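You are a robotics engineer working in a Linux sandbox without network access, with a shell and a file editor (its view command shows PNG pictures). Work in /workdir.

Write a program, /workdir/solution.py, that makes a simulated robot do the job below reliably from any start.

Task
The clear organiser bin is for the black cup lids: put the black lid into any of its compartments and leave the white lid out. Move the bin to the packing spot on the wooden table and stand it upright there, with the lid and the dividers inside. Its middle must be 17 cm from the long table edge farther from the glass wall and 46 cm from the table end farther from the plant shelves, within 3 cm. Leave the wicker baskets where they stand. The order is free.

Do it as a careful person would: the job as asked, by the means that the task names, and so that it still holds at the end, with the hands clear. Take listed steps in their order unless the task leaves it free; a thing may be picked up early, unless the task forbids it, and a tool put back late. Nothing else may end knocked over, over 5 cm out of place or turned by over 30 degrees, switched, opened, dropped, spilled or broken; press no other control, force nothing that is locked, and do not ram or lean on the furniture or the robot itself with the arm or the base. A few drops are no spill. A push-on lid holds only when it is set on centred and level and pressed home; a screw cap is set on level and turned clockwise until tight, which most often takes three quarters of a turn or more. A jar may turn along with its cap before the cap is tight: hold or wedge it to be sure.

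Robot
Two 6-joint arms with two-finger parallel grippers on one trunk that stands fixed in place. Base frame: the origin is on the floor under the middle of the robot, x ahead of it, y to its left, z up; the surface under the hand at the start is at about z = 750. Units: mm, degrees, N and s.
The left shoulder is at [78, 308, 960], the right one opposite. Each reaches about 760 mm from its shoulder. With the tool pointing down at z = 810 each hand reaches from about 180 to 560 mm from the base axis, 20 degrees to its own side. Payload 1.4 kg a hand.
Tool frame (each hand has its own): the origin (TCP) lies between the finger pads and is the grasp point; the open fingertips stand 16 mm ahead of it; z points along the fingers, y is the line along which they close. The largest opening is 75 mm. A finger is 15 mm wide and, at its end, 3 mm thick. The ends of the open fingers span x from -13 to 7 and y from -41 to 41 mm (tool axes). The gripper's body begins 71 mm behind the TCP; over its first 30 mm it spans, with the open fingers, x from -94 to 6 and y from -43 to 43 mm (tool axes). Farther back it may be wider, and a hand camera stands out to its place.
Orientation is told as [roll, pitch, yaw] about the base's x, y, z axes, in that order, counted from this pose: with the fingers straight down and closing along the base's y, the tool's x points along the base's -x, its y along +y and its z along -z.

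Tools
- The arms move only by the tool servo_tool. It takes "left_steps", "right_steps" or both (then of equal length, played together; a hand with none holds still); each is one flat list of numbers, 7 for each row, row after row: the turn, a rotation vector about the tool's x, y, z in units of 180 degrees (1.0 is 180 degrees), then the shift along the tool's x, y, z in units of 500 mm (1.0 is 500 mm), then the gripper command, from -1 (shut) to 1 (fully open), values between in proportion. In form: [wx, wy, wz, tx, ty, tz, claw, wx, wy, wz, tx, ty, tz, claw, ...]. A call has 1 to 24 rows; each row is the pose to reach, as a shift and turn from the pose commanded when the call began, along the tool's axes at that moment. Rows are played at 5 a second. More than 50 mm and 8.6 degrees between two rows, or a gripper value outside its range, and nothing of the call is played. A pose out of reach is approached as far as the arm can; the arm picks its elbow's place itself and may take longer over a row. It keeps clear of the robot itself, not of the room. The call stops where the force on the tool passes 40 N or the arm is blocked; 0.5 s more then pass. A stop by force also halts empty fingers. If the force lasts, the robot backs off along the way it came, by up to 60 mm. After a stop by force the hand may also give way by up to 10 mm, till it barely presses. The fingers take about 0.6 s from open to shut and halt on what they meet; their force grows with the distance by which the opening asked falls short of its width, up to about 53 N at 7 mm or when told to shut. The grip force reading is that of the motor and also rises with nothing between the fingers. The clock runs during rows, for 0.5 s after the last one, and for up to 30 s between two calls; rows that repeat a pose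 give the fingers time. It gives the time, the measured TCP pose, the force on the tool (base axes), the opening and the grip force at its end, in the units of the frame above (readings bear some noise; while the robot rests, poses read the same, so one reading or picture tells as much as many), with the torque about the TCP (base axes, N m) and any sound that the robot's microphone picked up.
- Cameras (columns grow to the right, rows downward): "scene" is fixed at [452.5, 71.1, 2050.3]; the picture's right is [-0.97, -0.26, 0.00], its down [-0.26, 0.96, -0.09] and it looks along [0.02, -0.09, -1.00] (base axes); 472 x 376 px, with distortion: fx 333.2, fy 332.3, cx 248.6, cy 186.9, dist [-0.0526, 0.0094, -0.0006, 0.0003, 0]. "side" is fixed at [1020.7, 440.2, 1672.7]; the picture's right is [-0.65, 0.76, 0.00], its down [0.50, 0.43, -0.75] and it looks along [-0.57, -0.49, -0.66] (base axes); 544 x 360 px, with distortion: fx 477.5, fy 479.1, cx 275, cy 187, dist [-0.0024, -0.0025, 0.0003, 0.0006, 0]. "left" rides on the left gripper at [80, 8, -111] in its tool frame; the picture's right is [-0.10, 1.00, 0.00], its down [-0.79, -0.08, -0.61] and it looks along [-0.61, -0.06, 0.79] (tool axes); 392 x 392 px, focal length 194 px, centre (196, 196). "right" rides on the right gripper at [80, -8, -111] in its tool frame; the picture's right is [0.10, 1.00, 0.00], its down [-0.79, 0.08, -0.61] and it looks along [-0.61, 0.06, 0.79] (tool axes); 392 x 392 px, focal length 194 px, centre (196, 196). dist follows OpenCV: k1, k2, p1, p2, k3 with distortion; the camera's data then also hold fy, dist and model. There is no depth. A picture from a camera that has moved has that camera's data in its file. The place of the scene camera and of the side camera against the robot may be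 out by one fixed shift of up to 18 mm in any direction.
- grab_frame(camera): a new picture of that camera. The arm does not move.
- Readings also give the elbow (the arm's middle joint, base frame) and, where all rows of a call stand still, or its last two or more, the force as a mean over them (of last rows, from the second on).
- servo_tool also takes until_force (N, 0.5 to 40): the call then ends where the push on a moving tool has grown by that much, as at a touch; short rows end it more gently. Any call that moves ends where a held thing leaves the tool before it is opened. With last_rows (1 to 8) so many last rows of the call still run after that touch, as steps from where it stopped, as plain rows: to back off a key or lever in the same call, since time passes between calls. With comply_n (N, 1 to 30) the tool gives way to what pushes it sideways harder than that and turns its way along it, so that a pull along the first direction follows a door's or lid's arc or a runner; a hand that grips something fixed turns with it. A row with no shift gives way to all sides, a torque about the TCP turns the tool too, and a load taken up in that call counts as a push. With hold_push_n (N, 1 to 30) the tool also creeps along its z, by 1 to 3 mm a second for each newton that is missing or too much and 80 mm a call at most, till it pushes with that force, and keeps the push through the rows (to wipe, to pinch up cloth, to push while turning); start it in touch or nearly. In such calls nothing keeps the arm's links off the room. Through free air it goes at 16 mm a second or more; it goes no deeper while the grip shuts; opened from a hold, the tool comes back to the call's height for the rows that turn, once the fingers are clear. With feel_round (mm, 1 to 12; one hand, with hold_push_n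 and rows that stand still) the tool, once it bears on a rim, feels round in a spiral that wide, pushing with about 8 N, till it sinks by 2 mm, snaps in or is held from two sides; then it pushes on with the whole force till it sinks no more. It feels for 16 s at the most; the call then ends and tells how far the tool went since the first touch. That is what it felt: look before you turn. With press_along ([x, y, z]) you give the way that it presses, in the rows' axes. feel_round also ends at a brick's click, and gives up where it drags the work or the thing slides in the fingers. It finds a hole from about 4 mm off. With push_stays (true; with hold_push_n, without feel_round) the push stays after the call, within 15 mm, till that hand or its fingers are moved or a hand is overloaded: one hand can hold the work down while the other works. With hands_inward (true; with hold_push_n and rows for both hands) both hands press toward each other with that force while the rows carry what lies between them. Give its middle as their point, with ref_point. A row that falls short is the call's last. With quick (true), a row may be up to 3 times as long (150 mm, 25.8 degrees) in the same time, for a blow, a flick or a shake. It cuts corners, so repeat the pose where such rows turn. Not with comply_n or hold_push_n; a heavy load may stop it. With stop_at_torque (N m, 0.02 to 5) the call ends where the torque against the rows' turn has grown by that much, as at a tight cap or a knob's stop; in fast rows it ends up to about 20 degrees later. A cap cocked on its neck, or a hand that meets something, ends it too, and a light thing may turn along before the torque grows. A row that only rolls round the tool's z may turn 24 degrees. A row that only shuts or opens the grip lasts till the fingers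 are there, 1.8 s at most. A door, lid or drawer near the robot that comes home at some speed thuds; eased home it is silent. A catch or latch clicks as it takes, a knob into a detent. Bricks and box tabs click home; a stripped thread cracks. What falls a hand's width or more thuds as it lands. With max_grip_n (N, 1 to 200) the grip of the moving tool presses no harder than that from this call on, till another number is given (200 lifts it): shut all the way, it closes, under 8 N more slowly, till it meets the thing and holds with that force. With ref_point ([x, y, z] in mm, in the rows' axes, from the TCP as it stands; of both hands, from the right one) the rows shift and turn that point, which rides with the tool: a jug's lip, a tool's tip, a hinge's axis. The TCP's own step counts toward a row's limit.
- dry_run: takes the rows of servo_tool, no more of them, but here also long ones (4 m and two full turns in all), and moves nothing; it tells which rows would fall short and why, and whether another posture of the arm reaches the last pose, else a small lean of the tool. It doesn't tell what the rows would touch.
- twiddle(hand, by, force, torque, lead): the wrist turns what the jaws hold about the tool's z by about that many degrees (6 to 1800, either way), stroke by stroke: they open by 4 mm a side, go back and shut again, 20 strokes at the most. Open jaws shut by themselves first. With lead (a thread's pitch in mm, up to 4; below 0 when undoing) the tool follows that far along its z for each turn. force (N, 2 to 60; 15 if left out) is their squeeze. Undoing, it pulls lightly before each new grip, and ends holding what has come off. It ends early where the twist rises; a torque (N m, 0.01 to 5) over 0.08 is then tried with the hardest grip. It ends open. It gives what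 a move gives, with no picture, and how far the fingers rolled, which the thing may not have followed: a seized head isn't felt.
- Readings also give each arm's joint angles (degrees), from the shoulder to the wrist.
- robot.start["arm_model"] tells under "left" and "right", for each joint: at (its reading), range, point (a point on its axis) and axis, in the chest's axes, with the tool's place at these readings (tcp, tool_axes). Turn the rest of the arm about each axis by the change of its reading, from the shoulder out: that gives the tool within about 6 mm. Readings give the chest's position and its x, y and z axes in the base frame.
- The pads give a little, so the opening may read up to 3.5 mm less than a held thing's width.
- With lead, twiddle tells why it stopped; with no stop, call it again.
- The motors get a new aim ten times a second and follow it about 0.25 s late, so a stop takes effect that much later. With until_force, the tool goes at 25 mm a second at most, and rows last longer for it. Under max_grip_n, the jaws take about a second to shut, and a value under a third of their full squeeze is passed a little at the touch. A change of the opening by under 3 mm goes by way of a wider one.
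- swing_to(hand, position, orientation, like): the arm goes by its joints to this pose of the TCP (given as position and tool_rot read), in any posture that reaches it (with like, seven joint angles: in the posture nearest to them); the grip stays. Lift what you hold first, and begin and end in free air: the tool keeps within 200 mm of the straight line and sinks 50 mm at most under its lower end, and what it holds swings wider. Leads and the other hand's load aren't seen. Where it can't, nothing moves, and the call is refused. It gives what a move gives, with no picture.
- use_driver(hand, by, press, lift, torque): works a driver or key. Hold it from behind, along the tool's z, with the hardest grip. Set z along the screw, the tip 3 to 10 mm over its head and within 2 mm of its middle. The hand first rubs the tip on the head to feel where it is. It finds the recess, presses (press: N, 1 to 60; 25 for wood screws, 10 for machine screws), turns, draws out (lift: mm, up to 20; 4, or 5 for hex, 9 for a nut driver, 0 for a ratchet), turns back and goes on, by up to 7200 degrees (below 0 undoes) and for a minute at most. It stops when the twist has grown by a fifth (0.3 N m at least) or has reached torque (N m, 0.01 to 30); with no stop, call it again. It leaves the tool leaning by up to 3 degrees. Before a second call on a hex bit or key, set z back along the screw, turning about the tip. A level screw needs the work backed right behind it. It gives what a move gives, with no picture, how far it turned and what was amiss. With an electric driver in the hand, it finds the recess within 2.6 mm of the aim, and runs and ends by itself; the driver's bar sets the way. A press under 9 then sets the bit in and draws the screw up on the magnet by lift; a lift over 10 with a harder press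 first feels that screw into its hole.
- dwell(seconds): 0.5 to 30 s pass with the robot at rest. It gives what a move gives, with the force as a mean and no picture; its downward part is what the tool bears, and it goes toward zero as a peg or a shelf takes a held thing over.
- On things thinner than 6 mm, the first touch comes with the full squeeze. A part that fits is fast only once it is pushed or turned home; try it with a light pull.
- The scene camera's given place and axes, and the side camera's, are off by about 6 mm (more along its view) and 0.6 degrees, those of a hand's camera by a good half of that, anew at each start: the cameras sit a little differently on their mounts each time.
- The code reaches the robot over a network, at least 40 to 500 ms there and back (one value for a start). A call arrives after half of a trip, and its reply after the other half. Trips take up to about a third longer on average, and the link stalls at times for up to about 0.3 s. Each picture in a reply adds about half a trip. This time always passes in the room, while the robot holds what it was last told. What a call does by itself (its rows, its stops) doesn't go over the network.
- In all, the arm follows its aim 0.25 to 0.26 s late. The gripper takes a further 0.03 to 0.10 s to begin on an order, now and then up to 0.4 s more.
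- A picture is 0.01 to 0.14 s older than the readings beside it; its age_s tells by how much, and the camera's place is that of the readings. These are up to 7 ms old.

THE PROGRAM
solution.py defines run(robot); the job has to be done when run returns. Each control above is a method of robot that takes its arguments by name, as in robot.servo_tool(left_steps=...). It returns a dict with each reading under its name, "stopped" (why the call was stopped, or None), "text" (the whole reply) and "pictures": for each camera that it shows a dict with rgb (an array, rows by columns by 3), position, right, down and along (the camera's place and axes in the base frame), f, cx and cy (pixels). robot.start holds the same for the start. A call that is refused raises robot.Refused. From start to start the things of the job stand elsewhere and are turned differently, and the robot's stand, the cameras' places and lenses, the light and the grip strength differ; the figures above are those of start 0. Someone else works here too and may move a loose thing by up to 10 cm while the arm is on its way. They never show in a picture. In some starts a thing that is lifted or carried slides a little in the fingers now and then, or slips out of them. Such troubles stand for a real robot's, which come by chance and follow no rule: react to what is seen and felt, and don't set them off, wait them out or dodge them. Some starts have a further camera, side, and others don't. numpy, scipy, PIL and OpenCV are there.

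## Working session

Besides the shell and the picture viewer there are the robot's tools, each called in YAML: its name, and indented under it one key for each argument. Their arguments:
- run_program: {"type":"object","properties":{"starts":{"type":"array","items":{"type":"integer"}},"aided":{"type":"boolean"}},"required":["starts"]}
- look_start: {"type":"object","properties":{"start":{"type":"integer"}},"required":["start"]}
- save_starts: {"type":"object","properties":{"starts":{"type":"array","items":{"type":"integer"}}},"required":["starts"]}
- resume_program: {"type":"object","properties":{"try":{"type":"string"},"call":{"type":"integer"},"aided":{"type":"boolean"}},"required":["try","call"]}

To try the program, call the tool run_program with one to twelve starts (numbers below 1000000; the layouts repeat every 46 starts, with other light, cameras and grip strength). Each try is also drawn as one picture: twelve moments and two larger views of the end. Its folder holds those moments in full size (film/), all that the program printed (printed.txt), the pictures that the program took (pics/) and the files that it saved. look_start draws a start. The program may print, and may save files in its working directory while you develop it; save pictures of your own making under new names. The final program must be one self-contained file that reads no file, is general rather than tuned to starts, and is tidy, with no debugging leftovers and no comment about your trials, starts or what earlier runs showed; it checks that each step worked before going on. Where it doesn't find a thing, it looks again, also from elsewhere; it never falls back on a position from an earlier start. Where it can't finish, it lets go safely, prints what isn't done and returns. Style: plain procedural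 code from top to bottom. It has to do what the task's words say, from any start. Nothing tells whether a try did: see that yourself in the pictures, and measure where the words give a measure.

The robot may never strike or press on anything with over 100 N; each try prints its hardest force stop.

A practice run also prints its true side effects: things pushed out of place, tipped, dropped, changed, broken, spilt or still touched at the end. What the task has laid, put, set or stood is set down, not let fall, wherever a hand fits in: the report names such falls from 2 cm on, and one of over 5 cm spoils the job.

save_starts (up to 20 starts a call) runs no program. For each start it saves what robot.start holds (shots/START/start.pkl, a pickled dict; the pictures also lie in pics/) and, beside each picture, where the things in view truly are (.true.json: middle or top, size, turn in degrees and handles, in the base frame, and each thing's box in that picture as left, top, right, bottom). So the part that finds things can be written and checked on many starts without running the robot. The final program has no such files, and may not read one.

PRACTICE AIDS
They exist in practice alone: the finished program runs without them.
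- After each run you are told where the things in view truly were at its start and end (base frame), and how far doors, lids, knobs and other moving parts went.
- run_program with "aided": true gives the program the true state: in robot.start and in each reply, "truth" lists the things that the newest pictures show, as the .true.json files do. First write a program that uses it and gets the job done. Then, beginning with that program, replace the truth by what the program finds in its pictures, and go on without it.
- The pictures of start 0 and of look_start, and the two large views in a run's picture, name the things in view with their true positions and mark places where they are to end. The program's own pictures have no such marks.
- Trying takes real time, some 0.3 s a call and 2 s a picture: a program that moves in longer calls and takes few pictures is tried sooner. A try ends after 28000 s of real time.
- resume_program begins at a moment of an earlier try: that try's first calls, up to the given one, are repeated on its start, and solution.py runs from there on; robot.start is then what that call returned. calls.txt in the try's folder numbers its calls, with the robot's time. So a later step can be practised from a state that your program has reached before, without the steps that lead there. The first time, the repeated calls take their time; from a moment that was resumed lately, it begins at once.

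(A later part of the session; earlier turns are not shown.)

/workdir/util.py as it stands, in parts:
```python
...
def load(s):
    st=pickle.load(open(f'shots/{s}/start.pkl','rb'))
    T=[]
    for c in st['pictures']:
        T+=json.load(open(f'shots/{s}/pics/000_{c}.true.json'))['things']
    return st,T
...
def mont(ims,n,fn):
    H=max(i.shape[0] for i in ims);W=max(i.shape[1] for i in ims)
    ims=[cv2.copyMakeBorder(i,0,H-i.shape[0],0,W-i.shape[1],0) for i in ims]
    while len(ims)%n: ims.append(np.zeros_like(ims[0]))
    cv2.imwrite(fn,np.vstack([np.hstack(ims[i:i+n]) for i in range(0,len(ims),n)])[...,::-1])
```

```bash
cd /workdir; for s in 7 13 24; do sed 's/ q \[[^]]*\]//' runs/007_start$s/printed.txt | cut -c1-150 | head -22; done; cat > t12.py <<'E'
from util import *
import glob
ims=[]
for s in(7,13,24):
    fs=sorted(glob.glob(f'runs/007_start{s}/g*_left.pkl'))[:5]
    for f in fs:
        p=pickle.load(open(f,'rb'))[0]['pictures']['left']
        im=cv2.resize((255*(p['rgb'][50:290,80:320]/255.)**.7).astype(np.uint8),None,fx=1.6,fy=1.6,interpolation=cv2.INTER_CUBIC); ims.append(im)
mont(ims,5,'v/a.png')
E
python3 t12.py
```

```text
[ 3.96476147  0.20704098 -2.7805004 ] 0.9047619047619048
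PITCH 25 60
1 right to [ 300. -400. 1000.] err [-4.   1.1 -3.6] [ 0.   0.8 -0.1] F [-0.5, 0.2, -4.3] open 75.2 0.0 None
2 left to [397. 300. 926.] err [-0.6  0.2 -2. ] [0.  0.6 0. ] F [-2.8, -0.5, -2.3] open 75.0 0.1 None
3 left to [428. 221. 920.] err [-0.1  1.6  3.5] [-0.1 -0.4  0.5] F [-0.2, -2.0, 3.2] open 55.9 0.0 None
4 left to [428. 221. 890.] err [-0.   0.4 -0.1] [0.2 0.1 0.3] F [0.0, -0.3, 3.9] open 55.9 0.2 None
   lid [524.1 224.  839.5  -5.1   2. ] 59 72 true ([520.0, 220.0, 863.0], 0)
6 left to [460. 226. 853.] err [ 0.3  0.2 -0.5] [-0.   0.  -0.1] F [-0.8, -0.3, 3.3] open 55.9 0.0 None
   lid [523.7 227.1 840.6  -5.6   2.1] 45 59 true ([520.0, 220.0, 863.0], 0)
8 left to [481. 229. 853.] err [-0.6  0.   1.2] [-0.2 -0.3  0.1] F [-3.3, 0.6, 2.2] open 55.9 0.0 None
   lid [526.2 225.5 840.7  -5.6   1.1] 46 63 true ([520.0, 220.0, 863.0], 0)
11 left to [482. 230. 851.] err [ 5.7 -1.5 12.3] [-0.4 -2.8  0.2] F [-1.4, -0.1, 0.7] open 24.1 16.7 None
   lid [519.9 230.4 845.6  -6.8   3. ] 24 43 true ([526.0, 220.0, 867.0], 5)
14 left to [482. 228. 913.] err [-0.4 -0.4 -2.6] [-0.1  0.1 -0. ] F [-0.1, 0.1, -5.0] open 18.0 16.1 None
{'name': 'cup lid', 'centre': [518.0, 221.0, 903.0], 'size': [94.0, 93.0, 19.0], 'yaw': -90.0, 'tilt': 23, 'foot_top_z': [876.0, 930.0]}
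17 left to [482. 228. 991.] err [-0.4  0.1 -1.6] [ 0.1  0.1 -0. ] F [0.3, 0.9, -2.9] open 18.0 16.7 None
18 left to [ 442.  -30. 1015.] err [-0.8  0.7  0.8] [-0.4 -0.6  0. ] F [-3.4, 4.8, -3.8] open 18.0 17.2 None
{'name': 'cup lid', 'centre': [463.0, -45.0, 986.0], 'size': [94.0, 93.0, 19.0], 'yaw': -108.0, 'tilt': 58, 'foot_top_z': [938.0, 1034.0]}
21 left to [462. -30. 945.] err [-2.1  0.4 -0.9] [ 0.   0.4 -0.3] F [-6.2, 7.3, -2.5] open 18.0 16.5 None
22 left to [462. -30. 855.] err [-0.5 -0.7  2.8] [-0.4 -0.2 -0.2] F [0.2, -0.2, 1.9] open 18.0 16.3 None
23 left to [462. -30. 855.] err [-1.2  0.5 -3.2] [ 0.1  0.2 -0.2] F [-2.6, 2.4, -0.2] open 18.0 16.7 None
24 left to [462. -30. 855.] err [-1.2  0.9 -2.7] [ 0.2  0.3 -0.1] F [-4.2, 6.3, -0.6] open 18.0 17.0 None
[-1.35311281 -0.02542971  1.52960377] 0.9761904761904762
PITCH 35 75
1 right to [ 300. -400. 1000.] err [-4.  -2.1 -6.1] [ 0.2  0.9 -0.3] F [3.2, 0.5, 0.3] open 74.8 0.0 None
2 left to [393. 299. 928.] err [-1.  -0.3 -1.4] [ 0.   0.6 -0.1] F [-0.3, -0.2, -1.4] open 75.3 0.0 None
3 left to [532. 271. 921.] err [ 0.2 -2.1  7.6] [-0.1 -0.9  0.3] F [0.5, -1.8, 3.5] open 55.8 0.0 None
4 left to [532. 271. 891.] err [-1.1 -0.3  0.9] [0.1 0.  0.1] F [-2.3, 0.1, 2.1] open 55.8 0.0 None
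   lid [627.1 274.9 831.1   1.9   4.6] 66 72 true ([620.0, 270.0, 863.0], 0)
6 left to [567. 275. 849.] err [-1.2 -1.3  1.1] [-0.  -0.   0.1] F [-5.1, 0.1, 1.5] open 55.8 0.1 None
7 left to [567. 275. 849.] err [-0.3  0.5 -0.2] [-0.   0.1  0.2] F [-3.5, -0.4, 1.5] open 55.8 0.1 None
   lid [629.9 273.3 834.    1.9   4.5] 50 59 true ([620.0, 270.0, 863.0], 0)
9 left to [590. 274. 846.] err [-0.2  0.5  1.3] [-0.  -0.1  0.2] F [-3.9, 0.0, 1.0] open 55.8 0.0 None
   lid [630.8 273.2 835.1   2.2   4. ] 47 58 true ([620.0, 270.0, 863.0], 0)
12 left to [591. 275. 844.] err [ 8.9 -0.7 14.1] [-0.2 -3.4  0.1] F [-4.1, 0.7, 2.1] open 29.0 15.6 None
   lid [631.9 277.3 839.4  -0.1   6.2] 29 46 true ([627.0, 270.0, 867.0], 5)
15 left to [595. 274. 908.] err [ 0.1  0.7 -4. ] [0.2 0.6 0.1] F [-1.7, -0.1, -2.0] open 18.4 15.8 None
{'name': 'cup lid', 'centre': [620.0, 270.0, 897.0], 'size': [94.0, 93.0, 19.0], 'yaw': -90.0, 'tilt': 33, 'foot_top_z': [862.0, 932.0]}
18 left to [595. 275. 984.] err [ 0.2 -0.3 -3.3] [-0.   0.3  0.1] F [-0.6, 0.4, -3.6] open 18.4 16.2 None
19 left to [ 430.   20. 1025.] err [ 1.8 -0.2 -0.7] [ 0.4 -0.2  0.1] F [-4.3, 7.0, -4.1] open 17.5 15.9 None
{'name': 'cup lid', 'centre': [440.0, -2.0, 995.0], 'size': [94.0, 93.0, 19.0], 'yaw': -103.0, 'tilt': 62, 'foot_top_z': [946.0, 1045.0]}
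22 left to [450.  20. 955.] err [1.4 0.2 6.8] [-0.4 -0.3 -0.1] F [-3.6, 3.0, -0.3] open 17.0 16.4 None
23 left to [450.  20. 865.] err [ 2.6 -1.9  7.4] [-0.7 -0.7  0.1] F [-4.7, 3.5, 0.6] open 17.0 15.8 None
24 left to [450.  20. 865.] err [-0.2  0.1 -2.5] [-0.5 -0.6  0.1] F [5.1, -6.1, 1.3] open 17.0 15.7 None
[-0.62934635  1.26597702  0.34696761] 0.9166666666666666
PITCH 48 68
1 right to [ 300. -400. 1000.] err [-3.4  1.3 -4.8] [ 0.3  1.  -0.2] F [1.0, 0.8, -1.7] open 75.0 0.0 None
2 left to [395. 299. 929.] err [-1.2  0.5 -2.5] [0.  0.5 0. ] F [1.2, -1.2, -3.3] open 75.0 0.1 None
3 left to [436. 221. 922.] err [-0.5  1.  -1.2] [0.5 0.  0.5] F [2.2, 0.2, -2.3] open 55.9 0.0 None
4 left to [436. 221. 892.] err [-0.2  0.8 -0.8] [0.1 0.  0.4] F [0.9, -0.5, 3.1] open 55.9 0.0 None
   lid [521.3 224.1 836.5   0.1   4.3] 48 64 true ([520.0, 220.0, 863.0], 0)
6 left to [465. 225. 855.] err [-0.2 -1.6  1.5] [ 0.  -0.3  0.2] F [-5.4, 1.8, -0.4] open 55.9 0.1 None
7 left to [465. 225. 855.] err [ 0.8 -0.1  1.1] [ 0.  -0.3  0.2] F [-4.1, 0.8, 1.5] open 55.9 0.1 None
   lid [525.  226.3 836.6  -0.2   6. ] 47 61 true ([523.0, 220.0, 863.0], 0)
9 left to [490. 227. 845.] err [ 7.3 -1.1 10.1] [-0.  -2.3 -0. ] F [-3.0, 0.4, 1.9] open 55.9 0.2 None
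10 left to [490. 227. 845.] err [ 8.  -2.4  8.6] [-0.4 -3.9  0. ] F [0.1, -0.5, 5.3] open 56.2 0.7 None
11 left to [490. 227. 845.] err [ 8.3 -2.   6.9] [-1.1 -6.1  0.1] F [1.5, -0.4, 5.3] open 56.2 1.5 None
12 left to [490. 227. 845.] err [ 7.9 -2.2  5.8] [-1.7 -8.1 -0.1] F [4.7, -1.6, 3.2] open 56.3 2.0 None
   lid [543.3 229.7 842.5   2.    8.7] 32 57 true ([551.0, 222.0, 863.0], 0)
15 left to [494. 228. 849.] err [0. 0. 0.] [0. 0. 0.] F [-0.4, 0.1, -0.2] open 0.0 28.7 stopped in row 2 (left hand): the held thing left the tool; th
   lid [571.9 242.9 845.2  -3.5   5.4] 33 72 true ([589.0, 222.0, 863.0], 0)
18 left to [489. 228. 899.] err [-3.4 -0.4 -5.2] [ 0.4  1.2 -0.2] F [-0.7, 0.4, -3.0] open 0.0 28.4 None
{'name': 'cup lid', 'centre': [589.0, 222.0, 863.0], 'size': [94.0, 93.0, 19.0], 'yaw': -89.0, 'tilt': 0, 'foot_top_z': [853.0, 872.0]}
21 left to [486. 228. 974.] err [-2.2  0.6 -3.8] [ 0.1  1.4 -0.4] F [-0.4, 1.1, -3.5] open 0.0 28.7 None
22 left to [ 447.  -33. 1021.] err [-0.6  2.4  0.4] [0.1 0.5 0.1] F [-7.2, 9.5, -5.4] open 0.0 28.5 None
{'name': 'cup lid', 'centre': [589.0, 222.0, 863.0], 'size': [94.0, 93.0, 19.0], 'yaw': -89.0, 'tilt': 0, 'foot_top_z': [853.0, 872.0]}
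```

View /workdir/v/a.png

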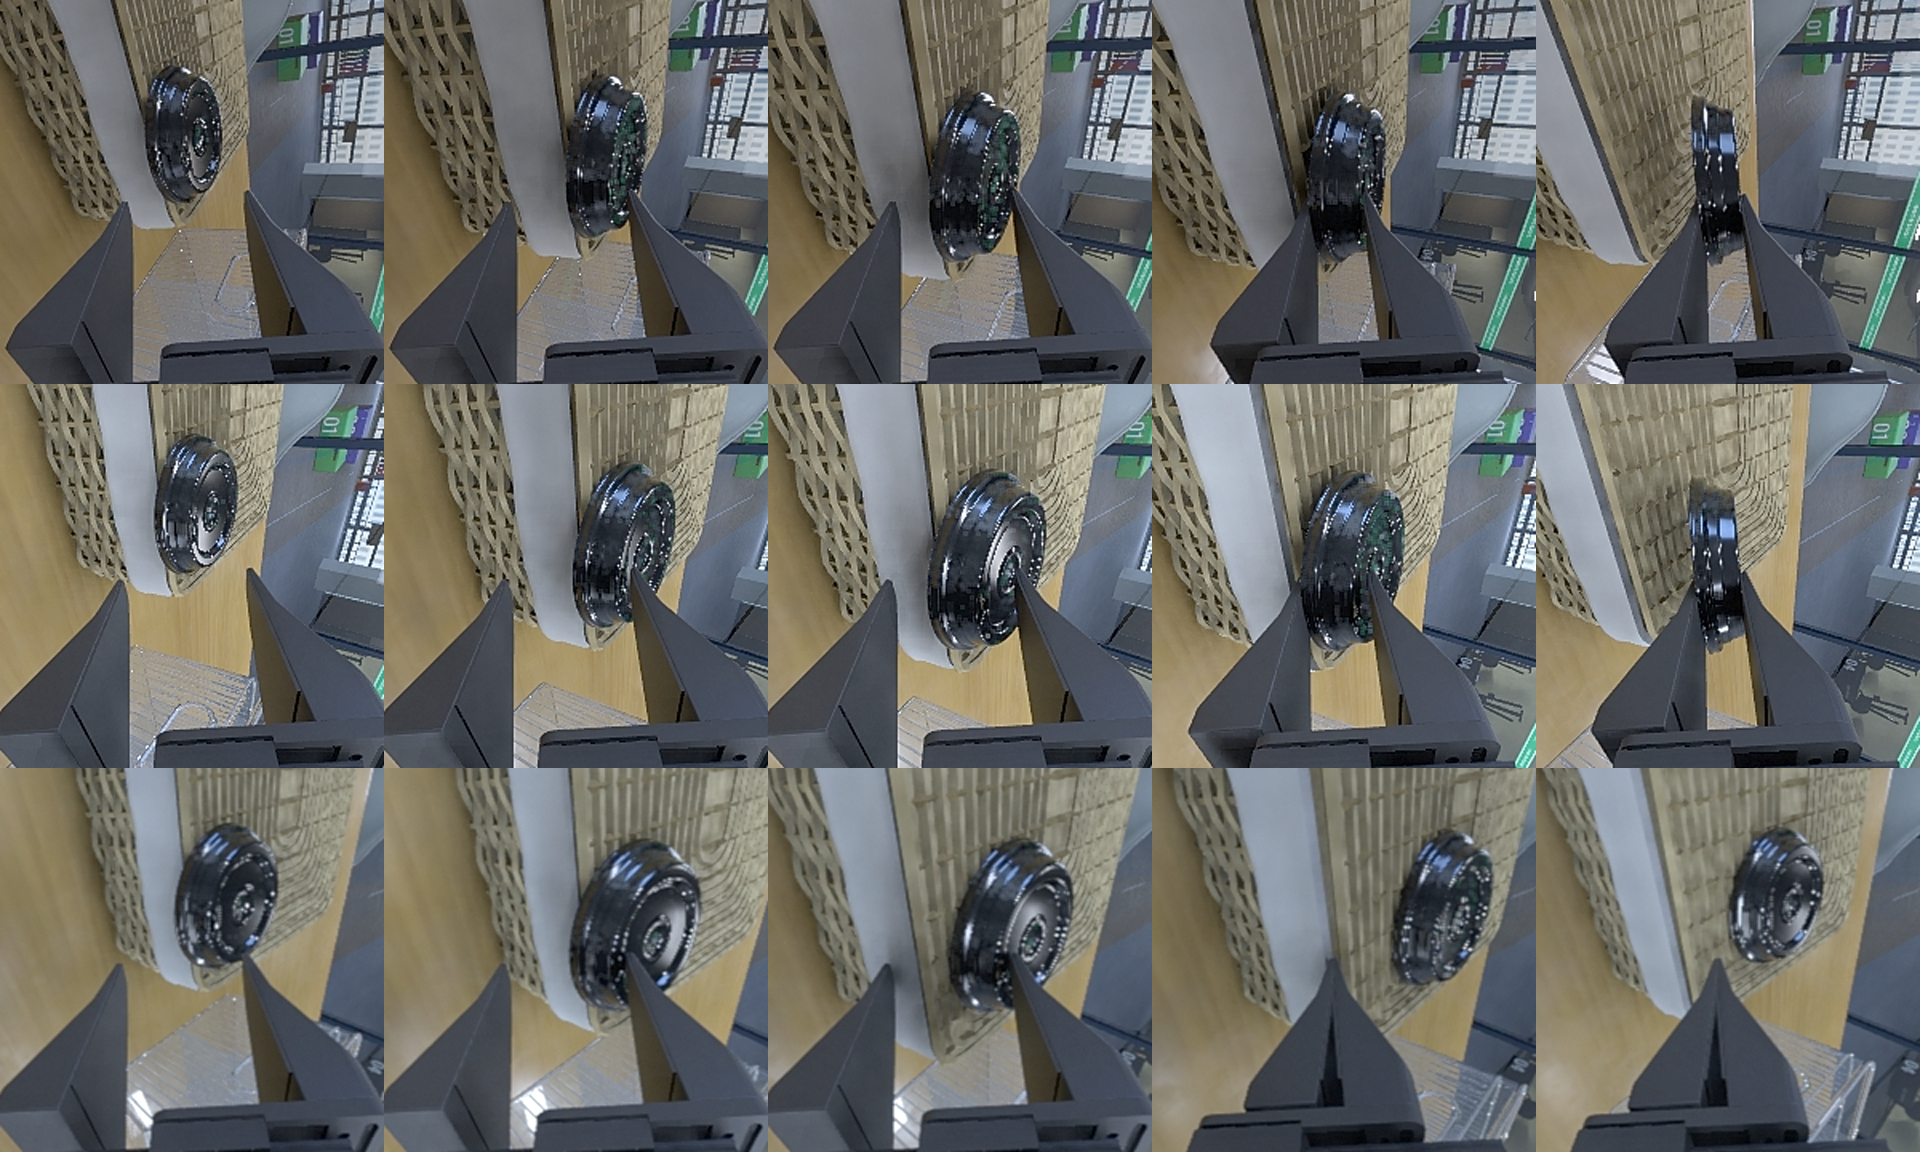

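```bash
cd /workdir; cat > t13.py <<'E'
from util import *
ims=[]
for s,cam,box,k in[(4,'side',(30,200,310,360),3.4),(7,'side',(50,190,350,360),3.2),(3,'side',(160,90,340,290),3),(1,'side',(200,80,380,250),3.5)]:
    st,T=load(s); im=st['pictures'][cam]['rgb'][box[1]:box[3],box[0]:box[2]]
    ims.append(cv2.resize((255*(im/200.).clip(0,1)).astype(np.uint8),None,fx=k,fy=k,interpolation=cv2.INTER_CUBIC))
for n in 'hi':
    p=pickle.load(open('runs/004_start0/'+n+'.pkl','rb'))['pictures']['right']
    ims.append(cv2.resize((255*(p['rgb'][:260]/200.).clip(0,1)).astype(np.uint8),None,fx=2.4,fy=2.4,interpolation=cv2.INTER_CUBIC))
mont(ims,2,'v/a.png')
E
python3 t13.py
```

```text
(no output)
```

View /workdir/v/a.png

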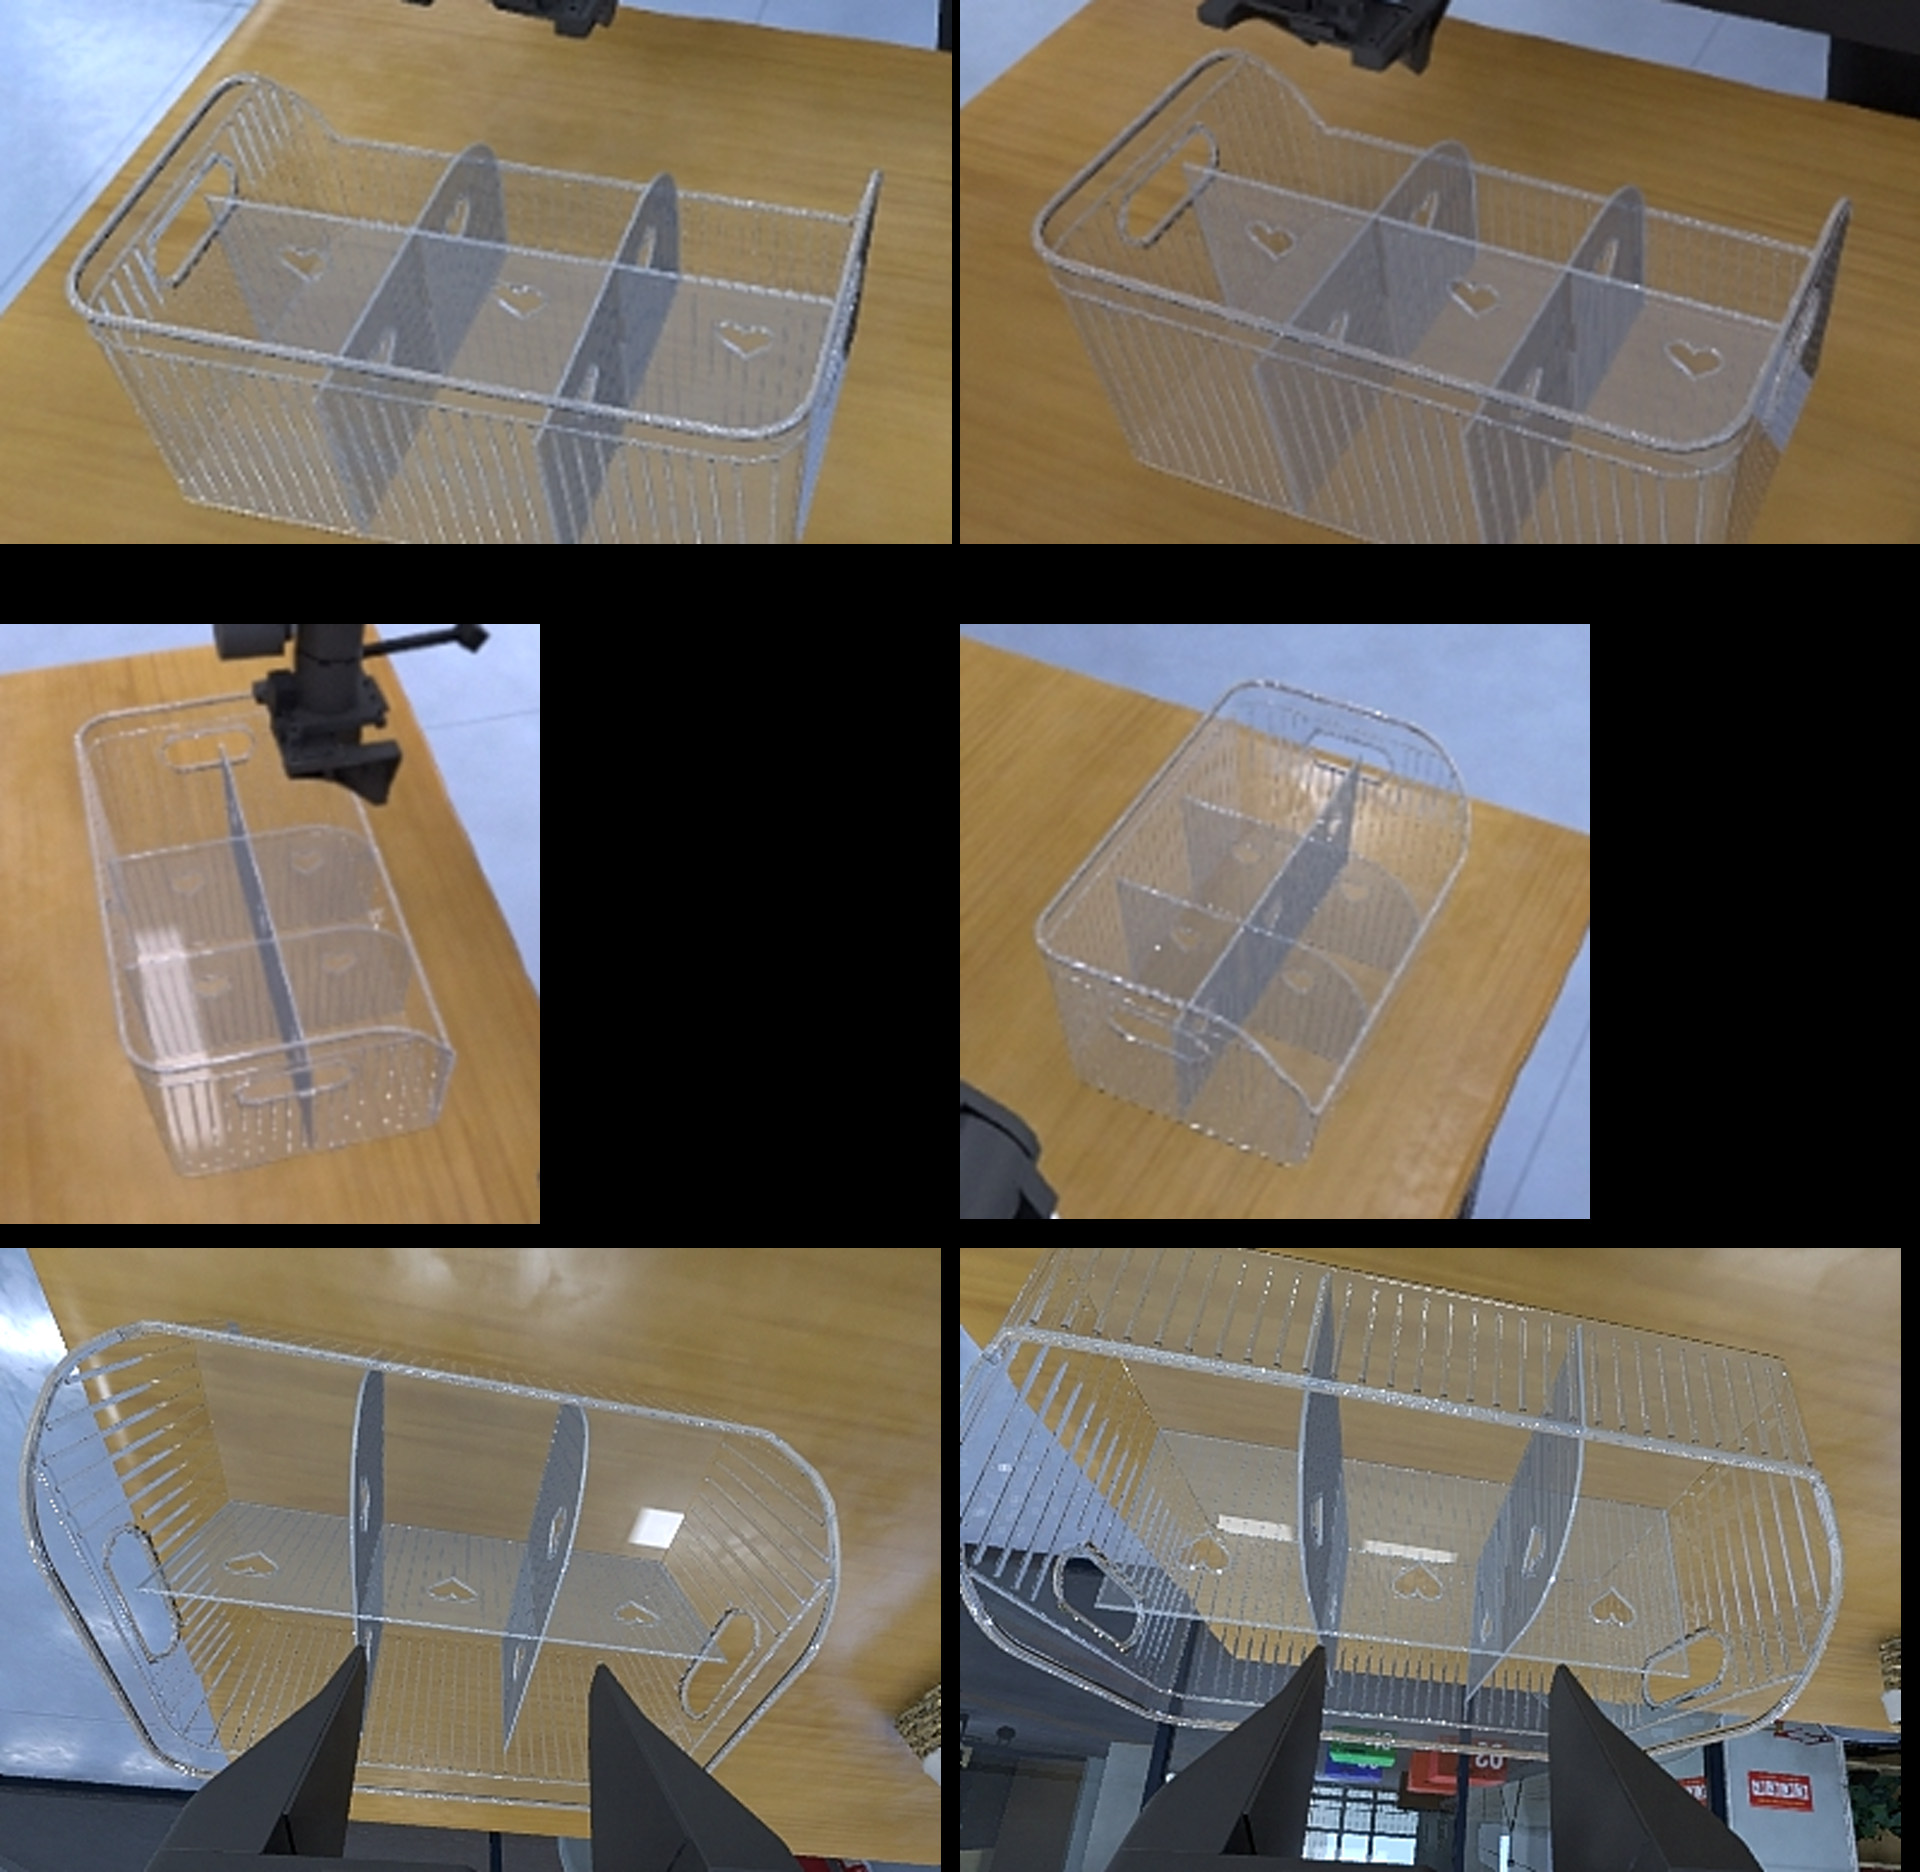

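```bash
cd /workdir && ls && cat lib0.py && cat vis0.py && cat mk.sh
```

```text
e1.py
e2.py
e3.py
e4.py
lib0.py
mk.sh
mont.py
pics
runs
shots
show.py
solution.py
start0
summ.py
t1.py
t10.py
t11.py
t12.py
t13.py
t2.py
t3.py
t4.py
t5.py
t6.py
t7.py
t8.py
t9.py
util.py
v
vis0.py
import time, pickle
import cv2
import numpy as np
from scipy.spatial.transform import Rotation as Rot
np.set_printoptions(linewidth=200, suppress=True)
R0 = np.diag([-1.0, 1.0, -1.0]); UP = np.array([0, 0, 1.])
def rpy_to_R(rpy): return Rot.from_euler('xyz', rpy, degrees=True).as_matrix() @ R0
def turn(v): return cv2.Rodrigues(np.radians(np.array(v, float)))[0]
def rotvec(R): return np.degrees(Rot.from_matrix(R).as_rotvec())
def Rz(a): return turn([0, 0, a])
def Ry(a): return turn([0, a, 0])
def tool(az, pitch, roll=0): return Rz(az) @ Ry(pitch - 90) @ R0 @ Rz(roll)
J = [0, 1, 3, 4, 5, 6]
LAG = np.array([0.2, 0.38, 0.37, 0.3, 0.25, 0.22])
def fk(model, q, chest=(0, 0, 960.)):
    R = np.eye(3); t = np.array(chest, float); pts = []; axs = []
    for k, i in enumerate(J):
        a = np.array(model['axis'][i]); a = a / np.linalg.norm(a); p = np.array(model['point'][i])
        pts.append(R @ p + t); axs.append(R @ a)
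        Ri = cv2.Rodrigues(a * np.radians(q[k] - model['at'][i]))[0]
        t = t + R @ (p - Ri @ p); R = R @ Ri
    return R @ np.array(model['tcp']) + t, R @ np.array(model['tool_axes']).T, np.array(pts), np.array(axs)
def ik(model, p, Rt, q0, n=40):
    q = np.array(q0, float); rg = np.array(model['range'])[J]
    for _ in range(n):
        c, R, pts, axs = fk(model, q)
        e = np.r_[p - c, 200 * Rot.from_matrix(Rt @ R.T).as_rotvec()]
        if np.linalg.norm(e) < 0.05: break
        Jm = np.vstack([np.cross(axs, c - pts).T, 200 * axs.T])
        d = np.degrees(np.linalg.solve(Jm.T @ Jm + 100 * np.eye(6), Jm.T @ e))
        d *= min(1, 20 / np.abs(d).max())
        q = np.clip(q + d, rg[:, 0], rg[:, 1])
    margin = np.minimum(q - rg[:, 0], rg[:, 1] - q).min()
    return q, np.linalg.norm(e), margin
class S: pass
def init(robot):
    S.robot = robot; S.r = robot.start; S.grip = {'left': 1.0, 'right': 1.0}; S.n = 0; S.M = robot.start.get('arm_model')
    S.cmd = {h: pose(h) for h in S.grip}; S.shift = {h: np.zeros(3) for h in S.grip}
def pose(h): return np.array(S.r[h + '_position']), rpy_to_R(S.r[h + '_tool_rot'])
def joints(h): return np.array(S.r[h + '_joint angles'])[J]
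def play(h, rows, **kw):
    for i in range(0, len(rows), 24):
        p0, Ra = S.cmd[h]; flat = []
        for pk, Rk in rows[i:i + 24]:
            flat += [*(rotvec(Ra.T @ Rk) / 180), *(Ra.T @ (pk - p0) / 500), S.grip[h]]
        S.r = S.robot.servo_tool(**{h + '_steps': [float(x) for x in flat]}, **kw); S.n += 1
        S.cmd[h] = pk, Rk
        if S.r['stopped']: S.cmd[h] = pose(h); break
def line(a, b, speed, deg):
    rv = rotvec(a[1].T @ b[1])
    n = int(max(1, np.ceil(np.linalg.norm(b[0] - a[0]) / speed), np.ceil(np.linalg.norm(rv) / deg)))
    return [(a[0] + (b[0] - a[0]) * k / n, a[1] @ turn(rv * k / n)) for k in range(1, n + 1)]
def report(h, p, R):
    c, Rc = pose(h)
    print(S.n, h, 'to', np.round(p), 'err', np.round(c - p, 1), np.round(rotvec(Rc @ R.T), 1), 'F', S.r[h + '_wrist_force'], 'open', S.r[h + '_opening'], S.r[h + '_grasp_force'], 'q', np.round(joints(h)), S.r['stopped'])
def lead(h, p, R):
    m = S.M[h]; q = ik(m, *pose(h), joints(h))[0]; qt = ik(m, p, R, q)[0]
    a = fk(m, qt); b = fk(m, qt + LAG * np.clip((qt - q) / 0.2, -1, 1))
    return p + b[0] - a[0], b[1] @ a[1].T @ R
def move(h, p, R, grip=None, speed=40, deg=7.5, hold=0, say=True, **kw):
    p = np.array(p, float)
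    if grip is not None: S.grip[h] = grip
    rows = line(S.cmd[h], lead(h, p, R), speed, deg); rows += [rows[-1]] * hold
    play(h, rows, **kw)
    if say: report(h, p, R)
def exact(h, p, R, tol=1.5, **kw):
    move(h, p, R, **kw)
    for i in range(3):
        c, Rc = pose(h)
        if np.linalg.norm(c - p) < tol: break
        play(h, [(S.cmd[h][0] + (p - c), S.cmd[h][1])]); report(h, p, R)
def grip(h, w, hold=3, **kw):
    S.grip[h] = w / 37.5 - 1; play(h, [S.cmd[h]] * hold, **kw); report(h, *S.cmd[h])
def grab(cam, name=None):
    r = S.robot.grab_frame(camera=cam); S.n += 1; S.last = r
    p = r['pictures'][cam]
    pickle.dump((r, S.r), open('g%03d_%s.pkl' % (S.n, cam), 'wb'))
    if cam in S.shift: p = dict(p, position=p['position'] + pose(cam)[1] @ S.shift[cam])
    return p
def truth(name, r=None):
    return [t for t in (r or S.last).get('truth', []) if t['name'] == name]
def project(p, P):
    d = np.asarray(P, float) - p['position']
    z = d @ p['along']; z = np.where(z > 1, z, np.nan)
    x = d @ p['right'] / z; y = d @ p['down'] / z
    if 'dist' in p:
        k1, k2, p1, p2, k3 = p['dist']; r2 = x * x + y * y
        g = 1 + k1 * r2 + k2 * r2 ** 2 + k3 * r2 ** 3
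        x, y = x * g + 2 * p1 * x * y + p2 * (r2 + 2 * x * x), y * g + p1 * (r2 + 2 * y * y) + 2 * p2 * x * y
    return np.stack([p['cx'] + p['f'] * x, p['cy'] + p.get('fy', p['f']) * y], -1)
def sample(img, uv):
    uv = np.nan_to_num(uv, nan=-99).astype(np.float32); sh = uv.shape[:-1]
    uv = uv.reshape(-1, sh[-1], 2)
    return cv2.remap(img, uv[..., 0], uv[..., 1], cv2.INTER_LINEAR, borderMode=cv2.BORDER_CONSTANT, borderValue=np.nan).reshape(sh)
def normals(t):
    return np.stack([t[..., 1], -t[..., 0]], -1) / np.linalg.norm(t, axis=-1, keepdims=True)
def step_response(img): return lambda uv, n: sample(img, uv + n) - sample(img, uv - n)
def fit_outline(outline, response, x0, sigma, reaches, least, start=None):
    x0 = np.array(x0, float); x = x0.copy() if start is None else np.array(start, float); prior = 1 / np.square(sigma)
    for reach in reaches:
        uv, n = outline(x)
        s = np.arange(-reach, reach + .01, .25)
        g = response(uv[:, None] + s[:, None] * n[:, None], n[:, None])
        seen = np.isfinite(g[:, len(s) // 2]); g = np.nan_to_num(g) * (1 - 0.3 * (s / reach) ** 2)
        ok = seen & (g.max(1) > least)
        off = s[g.argmax(1)]
        Jm = np.nan_to_num(np.array([np.sum((outline(x + .01 * e)[0] - uv) * n, 1) / .01 for e in np.eye(len(x))]).T)
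        d = np.zeros(len(x))
        for k in range(6):
            r = off - Jm @ d
            w = ok / (1 + (r / max(.5, reach / (1 + k))) ** 2) ** 2 / 1.5
            H = Jm.T @ (w[:, None] * Jm) + np.diag(prior)
            d = np.linalg.solve(H, Jm.T @ (w * off) + prior * (x0 - x))
        x = x + d
    good = ok & (np.abs(off - Jm @ d) < 1)
    S.dbg = uv, (uv + off[:, None] * n)[ok]
    return x, good, seen
def resample(poly, step):
    poly = np.array(poly, float); P, T = [], []
    for a, b in zip(poly[:-1], poly[1:]):
        n = max(1, round(np.linalg.norm(b - a) / step))
        for k in range(n): P.append(a + (b - a) * (k + .5) / n); T.append((b - a) / np.linalg.norm(b - a))
    return np.array(P), np.array(T)
FINGERS = [[(6, -48.2, -13.1), (6, -44.5, 4.4), (6, -42, 16.3), (6, -38.2, 16.3), (-1, -37.5, 13.6), (-3.2, -37.5, 12.7), (-10.3, -37.5, 5.7)],
           [(-15.1, 37.5, 2.6), (-7.3, 37.5, 12.2), (-2.1, 37.5, 16.5), (6, 38.2, 16.3), (6, 41.3, 16.3), (6, 43.7, 2.4), (6, 45.9, -8.5), (6, 52.7, -25.1)]]
def fit_fingers(p, c, R, side):
    P, T = [np.vstack(a) * [1, side, 1] for a in zip(*[resample(f, 1.5) for f in FINGERS])]
    def outline(x):
        uv = project(p, c + (P - x) @ R.T)
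        return uv, side * normals(project(p, c + (P - x + T) @ R.T) - uv)
    img = cv2.GaussianBlur(p['rgb'][..., 0].astype(np.float32), (0, 0), .7)
    return fit_outline(outline, step_response(img), [0, 0, 0], [5, 5, 6], (12, 8, 4, 2, 2), 10)
PROFILE = [(46.7, 0), (45, 8), (38.5, 18.5)]
GRIP_POLY = np.array([[50, 275], [110, 215], [143, 168], [156, 185], [160, 260], [240, 260], [238, 165], [250, 160], [280, 195], [360, 275], [320, 392], [90, 392]])
def hand_mask(p, c, R, w):
    mask = np.zeros(p['rgb'].shape[:2], np.uint8)
    for s in (-1, 1):
        Q = np.array([(x, s * (w / 2 + y), z) for x, y, z in [(7, 0, 17), (7, 5, 17), (-5, 0, 17), (7, 28, -62), (7, 0, -62), (-45, 0, -50), (-15, 0, 4)]])
        cv2.fillConvexPoly(mask, cv2.convexHull(np.int32(project(p, c + Q @ R.T))), 1)
    Q = np.array([(x, y, z) for x in (5, -60) for y in (-50, 50) for z in (-62, -85)])
    cv2.fillConvexPoly(mask, cv2.convexHull(np.int32(project(p, c + Q @ R.T))), 1)
    return cv2.dilate(mask, np.ones((5, 5))) > 0
def lid_outline(p):
    a = np.linspace(0, 2 * np.pi, 72, endpoint=False)
    P = np.array([np.c_[r * np.cos(a), r * np.sin(a), z + 0 * a] for r, z in PROFILE])
    def outline(x):
        uv = project(p, x[:3] + P @ turn([x[3], x[4], 0]).T)
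        n = normals(np.roll(uv[1], -1, 0) - np.roll(uv[1], 1, 0))
        n *= np.sign(np.sum(n * (uv[1] - uv[1].mean(0))))
        return uv[np.sum(uv * n, -1).argmax(0), np.arange(len(a))], n
    return outline
def fit_lid(p, x0, mask, sig=(30, 30, 12, 4, 4)):
    img = cv2.GaussianBlur(p['rgb'][..., 0].astype(np.float32), (0, 0), 0.7)
    img = np.minimum(img, np.percentile(img, 75)); img[mask] = np.nan
    outline = lid_outline(p); resp = step_response(img)
    uv, n = outline(np.array(x0, float))
    D = np.stack(np.meshgrid(*[np.arange(-40, 41, 2.)] * 2), -1).reshape(-1, 1, 2)
    d = D[np.nansum(np.clip(resp(uv + D, 2 * n), -40, 40), 1).argmax(), 0]
    x1 = np.array(x0, float); x1[:3] += (d[0] * p['right'] + d[1] * p['down']) * ((x1[:3] - p['position']) @ p['along']) / p['f']
    return fit_outline(outline, resp, x0, sig, (10, 8, 6, 4, 3, 3, 2), 12, x1)
#!/bin/bash
cat lib0.py vis0.py "$1" > solution.py
```

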